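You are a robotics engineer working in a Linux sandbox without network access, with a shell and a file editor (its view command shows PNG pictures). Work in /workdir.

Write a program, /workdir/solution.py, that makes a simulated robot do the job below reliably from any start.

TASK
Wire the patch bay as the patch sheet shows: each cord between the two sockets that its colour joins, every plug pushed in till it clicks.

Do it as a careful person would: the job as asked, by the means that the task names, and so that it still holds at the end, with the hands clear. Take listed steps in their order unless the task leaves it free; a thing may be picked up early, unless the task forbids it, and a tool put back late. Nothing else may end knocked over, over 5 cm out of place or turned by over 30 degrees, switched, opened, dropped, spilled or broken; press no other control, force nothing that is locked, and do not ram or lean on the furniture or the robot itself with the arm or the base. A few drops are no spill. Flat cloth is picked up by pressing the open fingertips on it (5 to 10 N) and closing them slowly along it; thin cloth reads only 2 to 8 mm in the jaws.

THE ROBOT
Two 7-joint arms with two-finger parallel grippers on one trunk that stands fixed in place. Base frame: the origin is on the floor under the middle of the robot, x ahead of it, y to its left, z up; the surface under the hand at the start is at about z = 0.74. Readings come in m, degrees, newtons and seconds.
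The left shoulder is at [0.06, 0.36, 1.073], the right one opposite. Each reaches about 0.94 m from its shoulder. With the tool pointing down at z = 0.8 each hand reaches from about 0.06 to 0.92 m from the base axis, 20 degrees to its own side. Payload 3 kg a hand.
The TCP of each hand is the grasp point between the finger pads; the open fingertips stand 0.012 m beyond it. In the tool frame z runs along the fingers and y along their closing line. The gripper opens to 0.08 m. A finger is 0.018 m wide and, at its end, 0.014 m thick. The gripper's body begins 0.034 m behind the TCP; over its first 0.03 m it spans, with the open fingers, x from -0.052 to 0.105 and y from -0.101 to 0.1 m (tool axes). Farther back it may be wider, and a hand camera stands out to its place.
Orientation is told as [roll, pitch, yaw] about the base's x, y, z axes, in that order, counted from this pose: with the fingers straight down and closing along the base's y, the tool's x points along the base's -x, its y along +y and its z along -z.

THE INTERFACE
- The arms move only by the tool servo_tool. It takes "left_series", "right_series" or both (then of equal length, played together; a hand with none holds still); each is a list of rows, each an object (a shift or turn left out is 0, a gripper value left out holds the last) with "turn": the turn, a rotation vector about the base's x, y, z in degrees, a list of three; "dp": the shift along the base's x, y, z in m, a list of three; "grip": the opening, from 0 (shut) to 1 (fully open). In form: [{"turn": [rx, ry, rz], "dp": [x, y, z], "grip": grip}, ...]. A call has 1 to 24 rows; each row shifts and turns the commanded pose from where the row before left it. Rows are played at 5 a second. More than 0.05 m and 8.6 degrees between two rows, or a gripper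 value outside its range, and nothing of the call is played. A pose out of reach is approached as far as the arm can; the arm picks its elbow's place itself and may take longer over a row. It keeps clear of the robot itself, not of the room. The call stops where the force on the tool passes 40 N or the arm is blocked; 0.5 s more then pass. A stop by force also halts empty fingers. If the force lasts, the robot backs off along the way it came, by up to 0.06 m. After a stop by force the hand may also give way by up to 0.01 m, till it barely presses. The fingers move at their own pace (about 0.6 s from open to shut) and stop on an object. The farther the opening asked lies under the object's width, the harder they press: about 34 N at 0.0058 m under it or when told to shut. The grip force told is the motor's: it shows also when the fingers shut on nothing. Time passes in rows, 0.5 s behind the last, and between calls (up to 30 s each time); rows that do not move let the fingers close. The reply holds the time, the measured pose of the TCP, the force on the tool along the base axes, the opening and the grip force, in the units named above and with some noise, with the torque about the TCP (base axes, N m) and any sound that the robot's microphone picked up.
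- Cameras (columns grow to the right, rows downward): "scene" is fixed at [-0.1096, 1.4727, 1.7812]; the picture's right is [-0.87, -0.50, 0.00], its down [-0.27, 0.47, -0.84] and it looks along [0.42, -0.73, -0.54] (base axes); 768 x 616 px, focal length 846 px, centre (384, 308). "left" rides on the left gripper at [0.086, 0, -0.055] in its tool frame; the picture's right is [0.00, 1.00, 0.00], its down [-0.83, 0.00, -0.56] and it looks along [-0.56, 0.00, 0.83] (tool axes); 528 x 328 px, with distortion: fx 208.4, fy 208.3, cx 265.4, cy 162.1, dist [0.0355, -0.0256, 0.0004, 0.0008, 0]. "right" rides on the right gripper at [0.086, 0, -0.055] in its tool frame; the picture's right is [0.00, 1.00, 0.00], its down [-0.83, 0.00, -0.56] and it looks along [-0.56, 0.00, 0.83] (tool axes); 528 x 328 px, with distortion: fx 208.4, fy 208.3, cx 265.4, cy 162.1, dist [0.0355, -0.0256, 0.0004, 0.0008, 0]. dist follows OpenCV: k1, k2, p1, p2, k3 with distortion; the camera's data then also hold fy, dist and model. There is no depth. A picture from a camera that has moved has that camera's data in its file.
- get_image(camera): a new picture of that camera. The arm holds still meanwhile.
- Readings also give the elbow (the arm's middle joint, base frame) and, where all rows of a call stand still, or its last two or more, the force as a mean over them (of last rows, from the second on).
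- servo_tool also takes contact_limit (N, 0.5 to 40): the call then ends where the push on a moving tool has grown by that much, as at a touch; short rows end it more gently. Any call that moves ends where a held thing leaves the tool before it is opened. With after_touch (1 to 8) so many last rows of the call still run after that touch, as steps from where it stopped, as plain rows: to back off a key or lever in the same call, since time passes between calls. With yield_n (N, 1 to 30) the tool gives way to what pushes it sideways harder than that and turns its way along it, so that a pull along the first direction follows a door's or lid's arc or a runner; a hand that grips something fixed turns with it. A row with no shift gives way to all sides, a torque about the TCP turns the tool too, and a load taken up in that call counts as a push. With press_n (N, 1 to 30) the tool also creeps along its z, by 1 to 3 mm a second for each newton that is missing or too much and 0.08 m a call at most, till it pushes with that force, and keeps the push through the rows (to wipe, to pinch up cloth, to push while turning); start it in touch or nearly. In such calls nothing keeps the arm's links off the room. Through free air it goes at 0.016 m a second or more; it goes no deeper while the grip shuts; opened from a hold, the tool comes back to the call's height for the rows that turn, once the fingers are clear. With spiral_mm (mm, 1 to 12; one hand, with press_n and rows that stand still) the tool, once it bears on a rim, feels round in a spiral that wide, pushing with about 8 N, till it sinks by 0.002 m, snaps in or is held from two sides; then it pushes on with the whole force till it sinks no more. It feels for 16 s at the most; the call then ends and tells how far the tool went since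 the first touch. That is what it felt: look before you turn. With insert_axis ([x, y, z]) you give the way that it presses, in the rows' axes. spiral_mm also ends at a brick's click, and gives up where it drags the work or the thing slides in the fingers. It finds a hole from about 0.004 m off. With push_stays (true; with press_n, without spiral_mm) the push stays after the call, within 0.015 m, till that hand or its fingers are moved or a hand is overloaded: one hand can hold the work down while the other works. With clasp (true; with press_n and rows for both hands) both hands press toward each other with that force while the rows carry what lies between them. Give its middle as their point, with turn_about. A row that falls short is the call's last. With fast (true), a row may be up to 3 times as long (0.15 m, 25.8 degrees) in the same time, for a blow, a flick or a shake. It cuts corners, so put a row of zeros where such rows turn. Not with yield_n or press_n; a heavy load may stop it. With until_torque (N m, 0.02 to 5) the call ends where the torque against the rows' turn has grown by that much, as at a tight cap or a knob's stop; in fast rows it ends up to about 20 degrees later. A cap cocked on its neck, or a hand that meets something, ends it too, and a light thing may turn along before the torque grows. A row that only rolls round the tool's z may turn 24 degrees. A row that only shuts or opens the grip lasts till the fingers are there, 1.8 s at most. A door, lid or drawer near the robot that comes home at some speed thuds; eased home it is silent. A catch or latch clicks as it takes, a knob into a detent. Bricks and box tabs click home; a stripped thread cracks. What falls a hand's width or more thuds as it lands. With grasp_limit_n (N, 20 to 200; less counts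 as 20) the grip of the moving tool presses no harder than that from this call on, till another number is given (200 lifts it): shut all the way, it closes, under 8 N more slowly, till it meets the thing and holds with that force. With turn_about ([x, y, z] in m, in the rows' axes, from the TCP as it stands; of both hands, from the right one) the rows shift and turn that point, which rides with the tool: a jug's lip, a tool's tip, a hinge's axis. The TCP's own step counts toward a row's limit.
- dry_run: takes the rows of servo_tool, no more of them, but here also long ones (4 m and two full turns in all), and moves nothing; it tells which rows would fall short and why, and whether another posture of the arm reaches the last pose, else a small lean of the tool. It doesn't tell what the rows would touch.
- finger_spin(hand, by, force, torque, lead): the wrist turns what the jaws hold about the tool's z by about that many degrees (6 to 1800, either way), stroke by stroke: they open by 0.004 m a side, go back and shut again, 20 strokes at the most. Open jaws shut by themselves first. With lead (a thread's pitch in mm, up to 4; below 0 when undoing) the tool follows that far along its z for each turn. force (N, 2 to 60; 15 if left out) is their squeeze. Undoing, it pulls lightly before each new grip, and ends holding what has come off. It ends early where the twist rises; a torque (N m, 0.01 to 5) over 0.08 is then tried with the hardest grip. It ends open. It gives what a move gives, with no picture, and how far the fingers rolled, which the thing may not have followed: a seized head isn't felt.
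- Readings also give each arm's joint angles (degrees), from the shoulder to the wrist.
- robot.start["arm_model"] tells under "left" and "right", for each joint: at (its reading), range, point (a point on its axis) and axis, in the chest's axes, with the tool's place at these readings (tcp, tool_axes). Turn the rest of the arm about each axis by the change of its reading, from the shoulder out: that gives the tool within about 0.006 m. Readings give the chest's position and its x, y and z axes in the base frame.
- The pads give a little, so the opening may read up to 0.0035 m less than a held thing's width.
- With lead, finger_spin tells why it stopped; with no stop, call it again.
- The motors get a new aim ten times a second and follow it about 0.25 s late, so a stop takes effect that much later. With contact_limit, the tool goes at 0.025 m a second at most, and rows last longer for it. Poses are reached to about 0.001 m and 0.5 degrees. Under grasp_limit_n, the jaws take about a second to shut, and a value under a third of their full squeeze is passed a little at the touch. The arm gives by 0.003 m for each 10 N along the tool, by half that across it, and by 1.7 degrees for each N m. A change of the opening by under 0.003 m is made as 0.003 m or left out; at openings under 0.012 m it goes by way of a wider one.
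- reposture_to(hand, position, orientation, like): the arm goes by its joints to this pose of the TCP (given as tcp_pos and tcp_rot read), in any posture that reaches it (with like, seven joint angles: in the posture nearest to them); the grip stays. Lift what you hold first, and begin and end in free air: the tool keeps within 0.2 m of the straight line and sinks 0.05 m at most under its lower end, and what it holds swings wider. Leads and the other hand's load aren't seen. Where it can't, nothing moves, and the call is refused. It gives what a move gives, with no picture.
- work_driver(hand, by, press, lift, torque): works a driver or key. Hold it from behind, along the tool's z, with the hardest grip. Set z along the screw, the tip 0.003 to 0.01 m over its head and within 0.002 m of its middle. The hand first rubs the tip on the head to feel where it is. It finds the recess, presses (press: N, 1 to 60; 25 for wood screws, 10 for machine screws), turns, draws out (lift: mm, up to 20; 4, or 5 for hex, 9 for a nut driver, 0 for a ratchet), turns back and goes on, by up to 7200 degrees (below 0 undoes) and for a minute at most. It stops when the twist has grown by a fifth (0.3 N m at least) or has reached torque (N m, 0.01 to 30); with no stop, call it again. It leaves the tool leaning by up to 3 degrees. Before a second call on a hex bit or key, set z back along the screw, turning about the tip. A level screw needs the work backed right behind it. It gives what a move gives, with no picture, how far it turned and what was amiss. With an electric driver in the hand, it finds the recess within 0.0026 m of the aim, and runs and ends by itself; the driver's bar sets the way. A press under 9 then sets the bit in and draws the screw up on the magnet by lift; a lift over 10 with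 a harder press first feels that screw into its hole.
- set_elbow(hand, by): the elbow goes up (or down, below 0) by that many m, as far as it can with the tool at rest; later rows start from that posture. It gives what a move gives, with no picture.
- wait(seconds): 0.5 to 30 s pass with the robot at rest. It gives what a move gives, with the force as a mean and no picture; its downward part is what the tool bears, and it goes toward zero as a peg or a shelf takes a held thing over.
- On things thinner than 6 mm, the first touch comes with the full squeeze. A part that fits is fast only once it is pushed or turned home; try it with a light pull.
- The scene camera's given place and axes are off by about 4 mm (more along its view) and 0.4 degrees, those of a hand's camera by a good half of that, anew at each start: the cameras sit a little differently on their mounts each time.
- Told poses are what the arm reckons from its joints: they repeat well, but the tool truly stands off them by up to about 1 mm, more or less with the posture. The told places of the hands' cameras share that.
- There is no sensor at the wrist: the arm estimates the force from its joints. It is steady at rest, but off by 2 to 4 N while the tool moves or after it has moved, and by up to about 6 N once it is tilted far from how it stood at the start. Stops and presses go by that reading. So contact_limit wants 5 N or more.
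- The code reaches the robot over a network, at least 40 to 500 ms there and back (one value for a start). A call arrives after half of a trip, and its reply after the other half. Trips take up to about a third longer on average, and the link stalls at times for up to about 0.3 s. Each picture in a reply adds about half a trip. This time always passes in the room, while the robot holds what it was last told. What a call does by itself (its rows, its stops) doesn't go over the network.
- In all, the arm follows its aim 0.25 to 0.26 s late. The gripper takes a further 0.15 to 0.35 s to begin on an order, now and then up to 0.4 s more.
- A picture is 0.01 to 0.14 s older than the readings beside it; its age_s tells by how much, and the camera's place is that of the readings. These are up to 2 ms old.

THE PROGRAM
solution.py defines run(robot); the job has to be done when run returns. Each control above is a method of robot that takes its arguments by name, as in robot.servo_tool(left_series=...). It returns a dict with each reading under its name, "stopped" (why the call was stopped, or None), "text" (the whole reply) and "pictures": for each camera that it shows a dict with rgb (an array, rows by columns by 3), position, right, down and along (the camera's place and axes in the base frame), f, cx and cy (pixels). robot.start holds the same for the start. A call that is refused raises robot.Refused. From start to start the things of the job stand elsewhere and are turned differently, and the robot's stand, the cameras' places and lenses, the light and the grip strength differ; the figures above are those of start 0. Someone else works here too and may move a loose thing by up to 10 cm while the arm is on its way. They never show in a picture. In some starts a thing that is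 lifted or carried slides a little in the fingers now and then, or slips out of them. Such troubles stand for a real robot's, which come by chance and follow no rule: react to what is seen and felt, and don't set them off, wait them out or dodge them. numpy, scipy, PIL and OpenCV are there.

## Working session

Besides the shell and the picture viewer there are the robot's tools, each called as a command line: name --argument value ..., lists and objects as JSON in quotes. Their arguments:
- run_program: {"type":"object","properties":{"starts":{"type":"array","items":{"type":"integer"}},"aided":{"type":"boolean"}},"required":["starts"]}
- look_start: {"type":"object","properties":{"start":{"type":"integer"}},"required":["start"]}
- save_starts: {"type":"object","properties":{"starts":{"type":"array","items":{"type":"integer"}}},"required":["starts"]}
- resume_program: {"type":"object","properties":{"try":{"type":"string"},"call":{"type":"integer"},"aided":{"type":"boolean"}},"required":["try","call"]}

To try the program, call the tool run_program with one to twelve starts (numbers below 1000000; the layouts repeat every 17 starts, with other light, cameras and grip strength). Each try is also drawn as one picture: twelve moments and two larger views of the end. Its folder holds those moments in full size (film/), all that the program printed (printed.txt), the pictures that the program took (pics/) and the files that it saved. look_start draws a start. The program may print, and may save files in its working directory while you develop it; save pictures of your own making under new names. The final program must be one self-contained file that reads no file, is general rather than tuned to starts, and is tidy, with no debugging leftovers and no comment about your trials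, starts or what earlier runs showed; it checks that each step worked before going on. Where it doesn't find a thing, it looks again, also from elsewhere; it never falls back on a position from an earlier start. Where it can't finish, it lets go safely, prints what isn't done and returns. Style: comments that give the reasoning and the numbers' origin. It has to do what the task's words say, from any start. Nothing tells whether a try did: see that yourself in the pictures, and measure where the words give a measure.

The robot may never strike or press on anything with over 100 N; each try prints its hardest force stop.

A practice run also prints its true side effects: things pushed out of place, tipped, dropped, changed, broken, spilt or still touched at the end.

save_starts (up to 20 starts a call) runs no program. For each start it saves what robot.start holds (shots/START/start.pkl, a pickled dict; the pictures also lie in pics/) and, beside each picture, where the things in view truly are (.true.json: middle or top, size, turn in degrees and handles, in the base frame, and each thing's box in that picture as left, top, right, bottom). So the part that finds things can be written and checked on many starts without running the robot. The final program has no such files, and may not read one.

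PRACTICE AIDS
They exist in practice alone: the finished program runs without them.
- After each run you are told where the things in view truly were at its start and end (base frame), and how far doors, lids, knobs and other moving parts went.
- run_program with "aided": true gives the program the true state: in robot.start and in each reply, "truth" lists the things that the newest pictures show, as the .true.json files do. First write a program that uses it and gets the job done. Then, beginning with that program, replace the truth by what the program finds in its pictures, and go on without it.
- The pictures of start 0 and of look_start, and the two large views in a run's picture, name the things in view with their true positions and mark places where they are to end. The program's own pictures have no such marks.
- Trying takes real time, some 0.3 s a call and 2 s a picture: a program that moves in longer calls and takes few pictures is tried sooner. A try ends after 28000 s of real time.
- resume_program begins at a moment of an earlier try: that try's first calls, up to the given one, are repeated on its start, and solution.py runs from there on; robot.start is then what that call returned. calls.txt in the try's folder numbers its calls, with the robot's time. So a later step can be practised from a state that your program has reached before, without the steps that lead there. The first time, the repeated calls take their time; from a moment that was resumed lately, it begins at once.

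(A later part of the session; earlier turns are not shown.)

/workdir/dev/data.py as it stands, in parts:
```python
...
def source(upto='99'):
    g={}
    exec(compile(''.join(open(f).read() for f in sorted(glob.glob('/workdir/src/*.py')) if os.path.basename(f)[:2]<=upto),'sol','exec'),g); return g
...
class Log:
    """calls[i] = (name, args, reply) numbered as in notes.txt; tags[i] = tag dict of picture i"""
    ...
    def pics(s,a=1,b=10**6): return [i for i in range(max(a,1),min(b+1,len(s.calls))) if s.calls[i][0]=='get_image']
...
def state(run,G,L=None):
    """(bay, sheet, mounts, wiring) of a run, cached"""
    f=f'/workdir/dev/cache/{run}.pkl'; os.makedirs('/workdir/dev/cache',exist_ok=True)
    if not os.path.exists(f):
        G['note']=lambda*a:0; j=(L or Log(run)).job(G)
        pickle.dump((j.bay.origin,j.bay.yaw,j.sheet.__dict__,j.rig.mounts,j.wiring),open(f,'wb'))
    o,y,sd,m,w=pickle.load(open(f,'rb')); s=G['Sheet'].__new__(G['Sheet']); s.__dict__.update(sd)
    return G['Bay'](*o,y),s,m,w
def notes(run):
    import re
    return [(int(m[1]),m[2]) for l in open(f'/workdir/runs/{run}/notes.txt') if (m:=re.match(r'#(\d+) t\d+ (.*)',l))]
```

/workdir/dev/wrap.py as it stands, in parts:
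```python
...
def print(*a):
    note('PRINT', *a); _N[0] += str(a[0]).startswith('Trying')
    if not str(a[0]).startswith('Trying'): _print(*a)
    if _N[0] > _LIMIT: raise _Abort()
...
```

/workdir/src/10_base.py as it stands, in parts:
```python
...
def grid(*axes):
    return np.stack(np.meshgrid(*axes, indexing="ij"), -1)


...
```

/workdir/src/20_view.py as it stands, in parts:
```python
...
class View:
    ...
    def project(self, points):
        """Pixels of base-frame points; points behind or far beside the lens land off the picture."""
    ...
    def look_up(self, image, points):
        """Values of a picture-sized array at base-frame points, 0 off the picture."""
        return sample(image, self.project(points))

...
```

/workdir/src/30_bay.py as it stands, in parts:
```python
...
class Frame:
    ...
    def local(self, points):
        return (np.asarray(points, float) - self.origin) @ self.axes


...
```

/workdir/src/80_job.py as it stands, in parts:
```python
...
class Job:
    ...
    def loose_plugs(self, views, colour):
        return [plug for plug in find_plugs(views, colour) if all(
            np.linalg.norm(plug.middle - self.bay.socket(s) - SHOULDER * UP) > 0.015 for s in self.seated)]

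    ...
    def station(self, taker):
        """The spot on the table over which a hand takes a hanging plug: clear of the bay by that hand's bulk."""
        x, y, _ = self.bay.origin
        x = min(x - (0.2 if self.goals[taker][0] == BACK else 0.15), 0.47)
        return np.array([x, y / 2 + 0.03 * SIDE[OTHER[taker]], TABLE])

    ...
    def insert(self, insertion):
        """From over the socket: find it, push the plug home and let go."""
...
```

View /workdir/v/m.png

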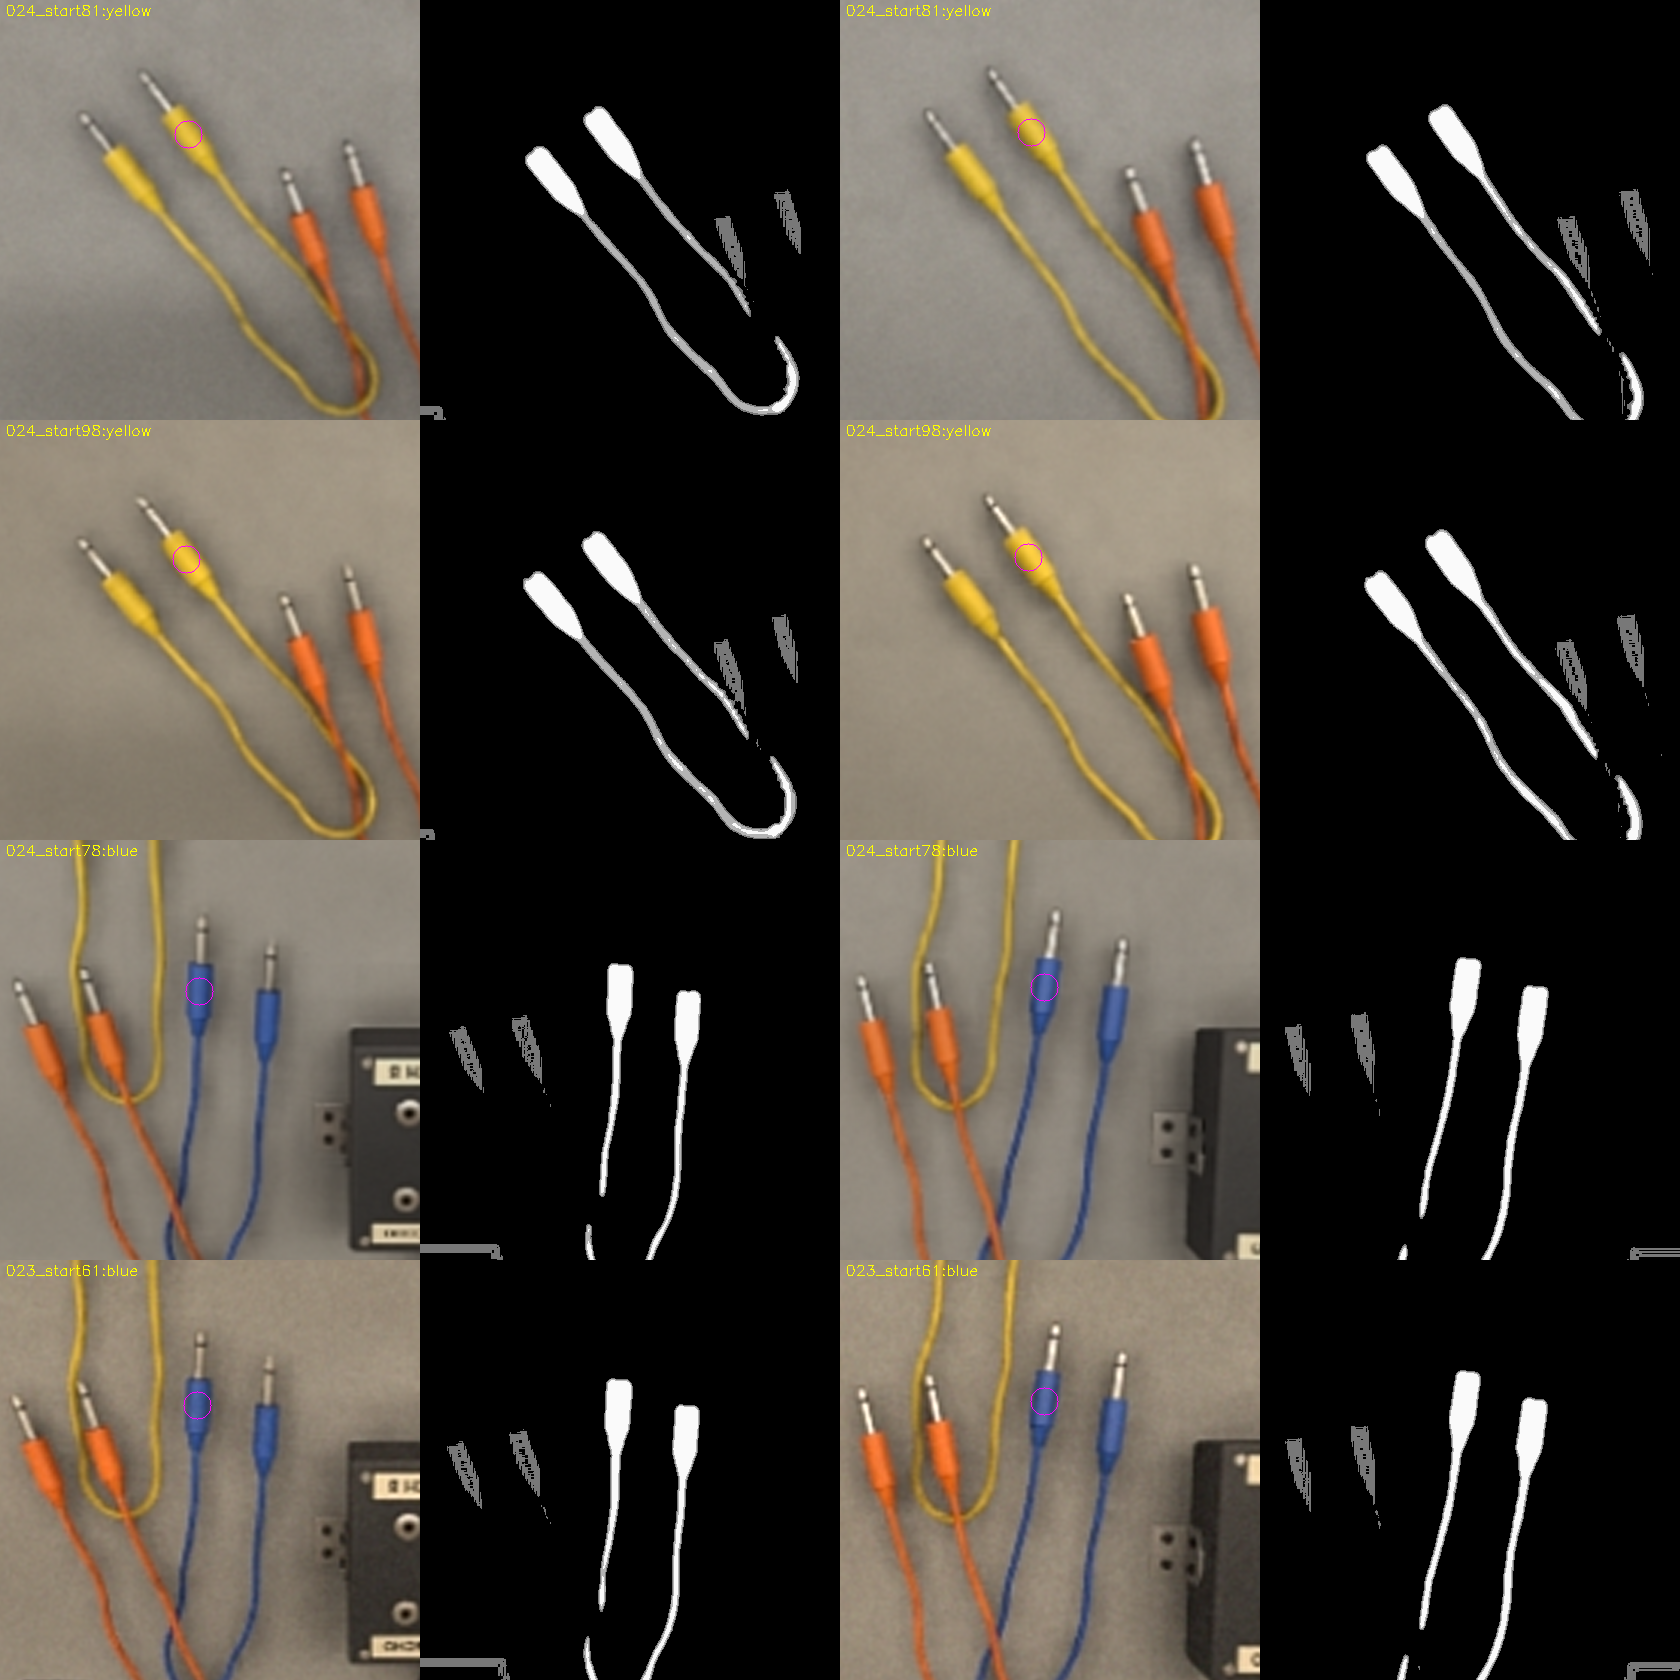

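```bash
cd /workdir && cat >> src/40_plug.py <<'E'


def cut_short(views, plugs):
    """For each plug of a cord: by what share its unbroken patch of colour is smaller than its twin's, in every view.
    The patch ends where the cord passes under another."""
    shares = []
    for view in views:
        labels, _ = ndimage.label(view.evidence[plugs[0].colour] > 0.2, np.ones((3, 3)))
        pixels = np.round(view.project([plug.middle for plug in plugs])).astype(int)
        patches = ndimage.map_coordinates(labels, pixels.T[::-1], order=0)
        sizes = np.bincount(labels.ravel())[patches]
        shares.append((1 - sizes / sizes.max()) * patches.all())
    return np.min(shares, 0)


def shows_in_air(views, colour, spot):
    """Over how much of its height the air above a spot on the table shows that colour in all the views."""
    points = spot + grid(*[np.arange(-0.1, 0.1, 0.003)] * 2, np.arange(0.07, 0.22, 0.005))
    shown = np.all([view.look_up(view.evidence[colour], points) > 0.25 for view in views], 0)
    return 0.005 * shown.any((0, 1)).sum()
E
cat > /tmp/t1.py <<'E'
import sys; sys.path.insert(0,'/workdir/dev')
from data import *
from scipy.spatial import cKDTree
G=source(); G['note']=lambda*a:0
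for run in sorted(os.path.basename(d) for d in glob.glob('/workdir/runs/02[34]_*'))[int(sys.argv[1])::2]:
    L=Log(run); bay,sheet,mounts,wiring=state(run,G,L)
    class R:
        start=L.calls[0][2]; Refused=KeyError
    j=G['Job'](R()); j.bay,j.sheet,j.wiring=bay,sheet,wiring; last=None; done=set(); lasth=-1
    for i,t in notes(run):
        w=t.split()
        if w[0]=='plan': last=((int(w[2][1]),int(w[3][0])),w[1])
        if t.endswith('snap') and last: j.seated[last[0]]=last[1]
        if w[0]=='pick':
            c=w[1]; j.seated={s:k for s,k in j.seated.items() if k!=c}; j.colour=c
            o=[o for o in G['working_order'](wiring) if o[0]==c][0]; lead='left' if o[1][1]<4 else 'right'; j.goals={lead:o[1],G['OTHER'][lead]:o[2]}
            views=[L.view(k,G,mounts) for k in L.pics(1,i)[-2:]]
            for v in views: G['add_evidence'](v,bay,sheet)
            plugs=[p for p in j.loose_plugs(views,c)[:2] if p.score>.52]
            if not plugs: continue
            cords=G['trace_cords'](*views); loose=[k for k in cords if k!=c and k not in j.seated.values() and len(cords[k])]
            near={k:round(1e3*cKDTree(cords[k]).query(cords[c])[0].min()) for k in loose}
            spot=np.array(t.split('[')[1].split(']')[0].split(),float); cs=G['cut_short'](views,plugs)
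            k=np.argmin([np.linalg.norm(p.middle-spot) for p in plugs])
            onbay={}
            for kk in loose:
                q=bay.local(cords[kk]); n=((np.abs(q[:,:2])<G['BAY_HALF']).all(1)&(q[:,2]>-.005)&(q[:,2]<.03)).sum()
                if n: onbay[kk]=int(n)
            if cs.max()>0 or min(near.values(),default=99)<12 or onbay: print(run,int(run.split('start')[1])%17,i,c,cs.round(2),'picked',k,{a:b for a,b in near.items() if b<12},'onbay',onbay,flush=True)
        if w[0]=='hanging' and i!=lasth and j.colour:
            lasth=i; pics=L.pics(1,i)[-4:]; views=[L.view(k,G,mounts) for k in pics[1::2]]
            for v in views: G['add_evidence'](v,bay,sheet)
            spot=j.station(views[0].hand)
            air={k:round(G['shows_in_air'](views,k,spot),3) for k in wiring if k not in j.seated.values()}
            own=air.pop(j.colour,None)
            if max(air.values(),default=0)>0.01: print('   AIR',run,i,j.colour,own,{a:b for a,b in air.items() if b},flush=True)
E
(python /tmp/t1.py 0 > /tmp/t1a.txt 2>&1 & python /tmp/t1.py 1 > /tmp/t1b.txt 2>&1; wait); cat /tmp/t1a.txt /tmp/t1b.txt | grep -v AIR | sort -k2,2n | cut -c1-130; cat /tmp/t1a.txt /tmp/t1b.txt | grep AIR | sed 's/np.float64//g' | cut -c1-120 | head -70
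```

```text
024_start68 0 170 blue [0. 0.] picked 0 {'white': 5} onbay {'white': 9}
024_start68 0 272 white [0. 0.] picked 1 {'red': 5} onbay {}
024_start68 0 30 green [0. 0.] picked 0 {'white': 8} onbay {'white': 19}
023_start52 1 30 green [0.   0.01] picked 1 {} onbay {'white': 34}
023_start52 1 309 yellow [0. 0.] picked 0 {'orange': 4} onbay {}
023_start52 1 93 blue [0. 0.] picked 0 {'white': 5} onbay {'white': 20}
023_start53 2 103 blue [0. 0.] picked 0 {'white': 8} onbay {'white': 14}
023_start53 2 172 white [0. 0.] picked 0 {'red': 4} onbay {}
023_start53 2 236 yellow [0.   0.04] picked 0 {} onbay {}
023_start53 2 31 green [0.   0.36] picked 0 {'white': 6} onbay {}
024_start71 3 136 blue [0. 0.] picked 1 {'white': 6} onbay {'white': 7}
024_start71 3 205 white [0. 0.] picked 0 {'red': 6} onbay {}
024_start71 3 273 yellow [0. 0.] picked 1 {'orange': 9} onbay {}
024_start71 3 30 green [0. 0.] picked 1 {'white': 8} onbay {'white': 7}
023_start55 4 161 white [0.01 0.  ] picked 0 {} onbay {}
023_start55 4 31 green [0. 0.] picked 1 {'red': 11} onbay {'white': 12}
023_start55 4 95 blue [0. 0.] picked 0 {'white': 11} onbay {'white': 5}
023_start56 5 157 white [0.04 0.  ] picked 0 {} onbay {}
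023_start56 5 219 yellow [0.   0.13] picked 0 {} onbay {}
023_start56 5 31 green [0.14 0.  ] picked 1 {'red': 9} onbay {'white': 3}
023_start56 5 94 blue [0. 0.] picked 0 {} onbay {'white': 1}
023_start57 6 239 yellow [0. 0.] picked 0 {'orange': 4} onbay {}
023_start57 6 32 green [0. 0.] picked 1 {'red': 9, 'white': 10} onbay {'white': 2}
023_start57 6 93 blue [0. 0.] picked 0 {'white': 7} onbay {'white': 14}
023_start58 7 31 green [0.3 0. ] picked 1 {'red': 7} onbay {}
024_start75 7 194 white [0. 0.] picked 0 {'red': 9} onbay {}
024_start75 7 264 yellow [0. 0.] picked 1 {'orange': 8} onbay {}
024_start75 7 31 green [0. 0.] picked 1 {'red': 7} onbay {}
024_start92 7 220 white [0. 0.] picked 1 {'red': 7} onbay {}
024_start92 7 285 yellow [0.   0.27] picked 0 {'orange': 6} onbay {}
024_start92 7 30 green [0. 0.] picked 1 {'red': 7} onbay {}
023_start59 8 131 blue [0. 0.] picked 1 {'white': 8} onbay {'white': 11}
023_start59 8 234 white [0.   0.17] picked 0 {} onbay {}
023_start59 8 32 green [0.   0.03] picked 0 {'red': 8} onbay {}
024_start60 9 33 green [0.   0.03] picked 1 {} onbay {'blue': 53, 'white': 16}
024_start60 9 99 blue [0. 0.] picked 1 {'white': 5} onbay {'white': 16}
023_start61 10 297 yellow [0.   0.24] picked 0 {'orange': 6} onbay {'orange': 32}
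023_start61 10 30 green [0. 0.] picked 1 {} onbay {'white': 19}
023_start61 10 97 blue [0.   0.15] picked 1 {'orange': 9} onbay {}
024_start78 10 103 blue [0.12 0.  ] picked 0 {'orange': 9} onbay {'white': 2}
024_start78 10 275 yellow [0.   0.16] picked 1 {'orange': 4} onbay {'orange': 27}
024_start78 10 30 green [0.   0.03] picked 1 {} onbay {'white': 2}
024_start78 10 546 orange [0.11 0.  ] picked 0 {} onbay {}
024_start78 10 611 orange [0.   0.52] picked 0 {} onbay {}
024_start78 10 717 orange [0.   0.61] picked 0 {} onbay {}
024_start95 10 279 yellow [0.   0.01] picked 1 {'orange': 5} onbay {'orange': 28}
024_start95 10 30 green [0.01 0.  ] picked 0 {} onbay {'white': 3}
024_start95 10 95 blue [0.18 0.  ] picked 0 {'orange': 8} onbay {'white': 2}
024_start62 11 152 white [0. 0.] picked 0 {'red': 7} onbay {}
024_start62 11 235 yellow [0. 0.] picked 0 {'orange': 4} onbay {}
024_start62 11 93 blue [0. 0.] picked 0 {'orange': 11} onbay {'white': 2}
023_start63 12 101 blue [0. 0.] picked 0 {'white': 5} onbay {'white': 16}
023_start63 12 172 white [0. 0.] picked 1 {'red': 6} onbay {}
023_start63 12 32 green [0.   0.04] picked 0 {'white': 5} onbay {'white': 2}
023_start64 13 30 green [0. 0.] picked 0 {'white': 4} onbay {'blue': 2, 'white': 2}
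024_start81 13 113 blue [0.19 0.  ] picked 0 {'orange': 8, 'white': 7} onbay {'white': 4}
024_start81 13 31 green [0. 0.] picked 0 {'white': 5} onbay {'blue': 1}
024_start81 13 324 yellow [0.28 0.  ] picked 0 {'orange': 4} onbay {}
024_start81 13 470 orange [0.   0.27] picked 0 {} onbay {}
024_start81 13 544 orange [0.] picked 0 {'red': 3} onbay {}
024_start98 13 101 blue [0.25 0.  ] picked 0 {'orange': 8} onbay {'white': 20}
024_start98 13 204 white [0.   0.03] picked 1 {} onbay {}
024_start98 13 269 yellow [0.   0.32] picked 1 {'orange': 4} onbay {}
024_start98 13 30 green [0. 0.] picked 0 {'white': 5} onbay {'blue': 1}
023_start65 14 131 blue [0. 0.] picked 0 {} onbay {'white': 14}
023_start65 14 222 white [0.   0.09] picked 0 {'red': 8} onbay {}
023_start65 14 32 green [0.   0.34] picked 1 {'red': 8, 'orange': 11, 'white': 10} onbay {'white': 18}
024_start82 14 126 blue [0. 0.] picked 1 {'white': 6} onbay {'white': 17}
024_start82 14 247 white [0. 0.] picked 1 {'red': 9} onbay {}
024_start82 14 32 green [0.   0.05] picked 1 {'red': 8, 'white': 10} onbay {}
023_start66 15 151 blue [0. 0.] picked 0 {'white': 3} onbay {'white': 15}
023_start66 15 200 blue [0. 0.] picked 0 {'white': 5} onbay {'white': 2}
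023_start66 15 32 green [0. 0.] picked 1 {'white': 6} onbay {'white': 1}
024_start67 16 236 white [0.   0.05] picked 0 {'red': 6} onbay {}
024_start67 16 31 green [0.02 0.  ] picked 1 {} onbay {'white': 10}
024_start67 16 98 blue [0. 0.] picked 0 {'orange': 9, 'white': 8} onbay {'white': 16}
   AIR 023_start52 181 blue 0.135 {'orange': (0.02)}
   AIR 023_start55 50 green 0.115 {'blue': (0.005), 'white': (0.015)}
   AIR 023_start57 51 green 0.145 {'blue': (0.015), 'white': (0.02)}
   AIR 023_start57 116 blue 0.15 {'white': (0.015), 'orange': (0.01)}
   AIR 023_start57 320 red 0.15 {'orange': (0.015)}
   AIR 023_start59 53 green 0.135 {'blue': (0.01), 'white': (0.02)}
   AIR 023_start59 82 green 0.09 {'red': (0.025), 'white': (0.01)}
   AIR 023_start59 150 blue 0.15 {'red': (0.02), 'white': (0.01)}
   AIR 023_start59 170 blue 0.15 {'red': (0.015), 'white': (0.005)}
   AIR 023_start63 53 green 0.115 {'white': (0.015)}
   AIR 023_start65 52 green 0.135 {'white': (0.045), 'orange': (0.01)}
   AIR 023_start65 81 green 0.15 {'white': (0.025)}
   AIR 023_start65 148 blue 0.145 {'white': (0.02)}
   AIR 023_start65 380 red 0.145 {'orange': (0.015)}
   AIR 024_start60 52 green 0.085 {'blue': (0.03), 'white': (0.01)}
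   AIR 024_start60 117 blue 0.125 {'white': (0.015)}
   AIR 024_start60 145 blue 0.15 {'white': (0.02)}
   AIR 024_start60 609 red 0.15 {'orange': (0.015)}
   AIR 024_start60 637 red 0.15 {'orange': (0.015)}
   AIR 024_start67 50 green 0.12 {'blue': (0.005), 'white': (0.02)}
   AIR 024_start71 75 green 0.15 {'blue': (0.02), 'white': (0.005)}
   AIR 024_start82 52 green 0.13 {'white': (0.025), 'orange': (0.005)}
   AIR 024_start82 144 blue 0.135 {'white': (0.025)}
   AIR 024_start95 112 blue 0.12 {'white': (0.015)}
   AIR 024_start95 297 yellow 0.145 {'orange': (0.05)}
   AIR 024_start95 367 red 0.145 {'orange': (0.015)}
   AIR 023_start53 51 green 0.115 {'white': (0.08)}
   AIR 023_start53 122 blue 0.135 {'white': (0.045)}
   AIR 023_start58 49 green 0.15 {'white': (0.025)}
   AIR 023_start61 316 yellow 0.15 {'orange': (0.06)}
   AIR 023_start64 50 green 0.145 {'white': (0.005), 'orange': (0.03)}
   AIR 023_start66 50 green 0.145 {'white': (0.03)}
   AIR 023_start66 76 green 0.15 {'blue': (0.02), 'white': (0.02)}
   AIR 023_start66 169 blue 0.15 {'white': (0.04)}
   AIR 024_start62 53 green 0.105 {'white': (0.035)}
   AIR 024_start62 114 blue 0.12 {'white': (0.025)}
   AIR 024_start68 49 green 0.15 {'blue': (0.025), 'white': (0.005), 'orange': (0.015)}
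   AIR 024_start68 70 green 0.15 {'blue': (0.02), 'white': (0.005), 'orange': (0.02)}
   AIR 024_start68 104 green 0.15 {'blue': (0.03), 'white': (0.005), 'orange': (0.01)}
   AIR 024_start68 187 blue 0.145 {'orange': (0.025)}
   AIR 024_start68 363 yellow 0.15 {'orange': (0.02)}
   AIR 024_start68 428 yellow 0.15 {'orange': (0.025)}
   AIR 024_start68 461 yellow 0.15 {'orange': (0.025)}
   AIR 024_start75 49 green 0.09 {'white': (0.015)}
   AIR 024_start75 144 blue 0.14 {'white': (0.03)}
   AIR 024_start81 51 green 0.145 {'white': (0.005), 'orange': (0.035)}
   AIR 024_start81 132 blue 0.12 {'white': (0.015)}
   AIR 024_start81 161 blue 0.15 {'white': (0.035), 'orange': (0.04)}
   AIR 024_start81 342 yellow 0.14 {'orange': (0.15)}
   AIR 024_start92 48 green 0.115 {'white': (0.02)}
   AIR 024_start92 140 blue 0.145 {'white': (0.03)}
   AIR 024_start98 49 green 0.15 {'white': (0.015), 'orange': (0.04)}
   AIR 024_start98 150 blue 0.14 {'white': (0.04), 'orange': (0.04)}
```

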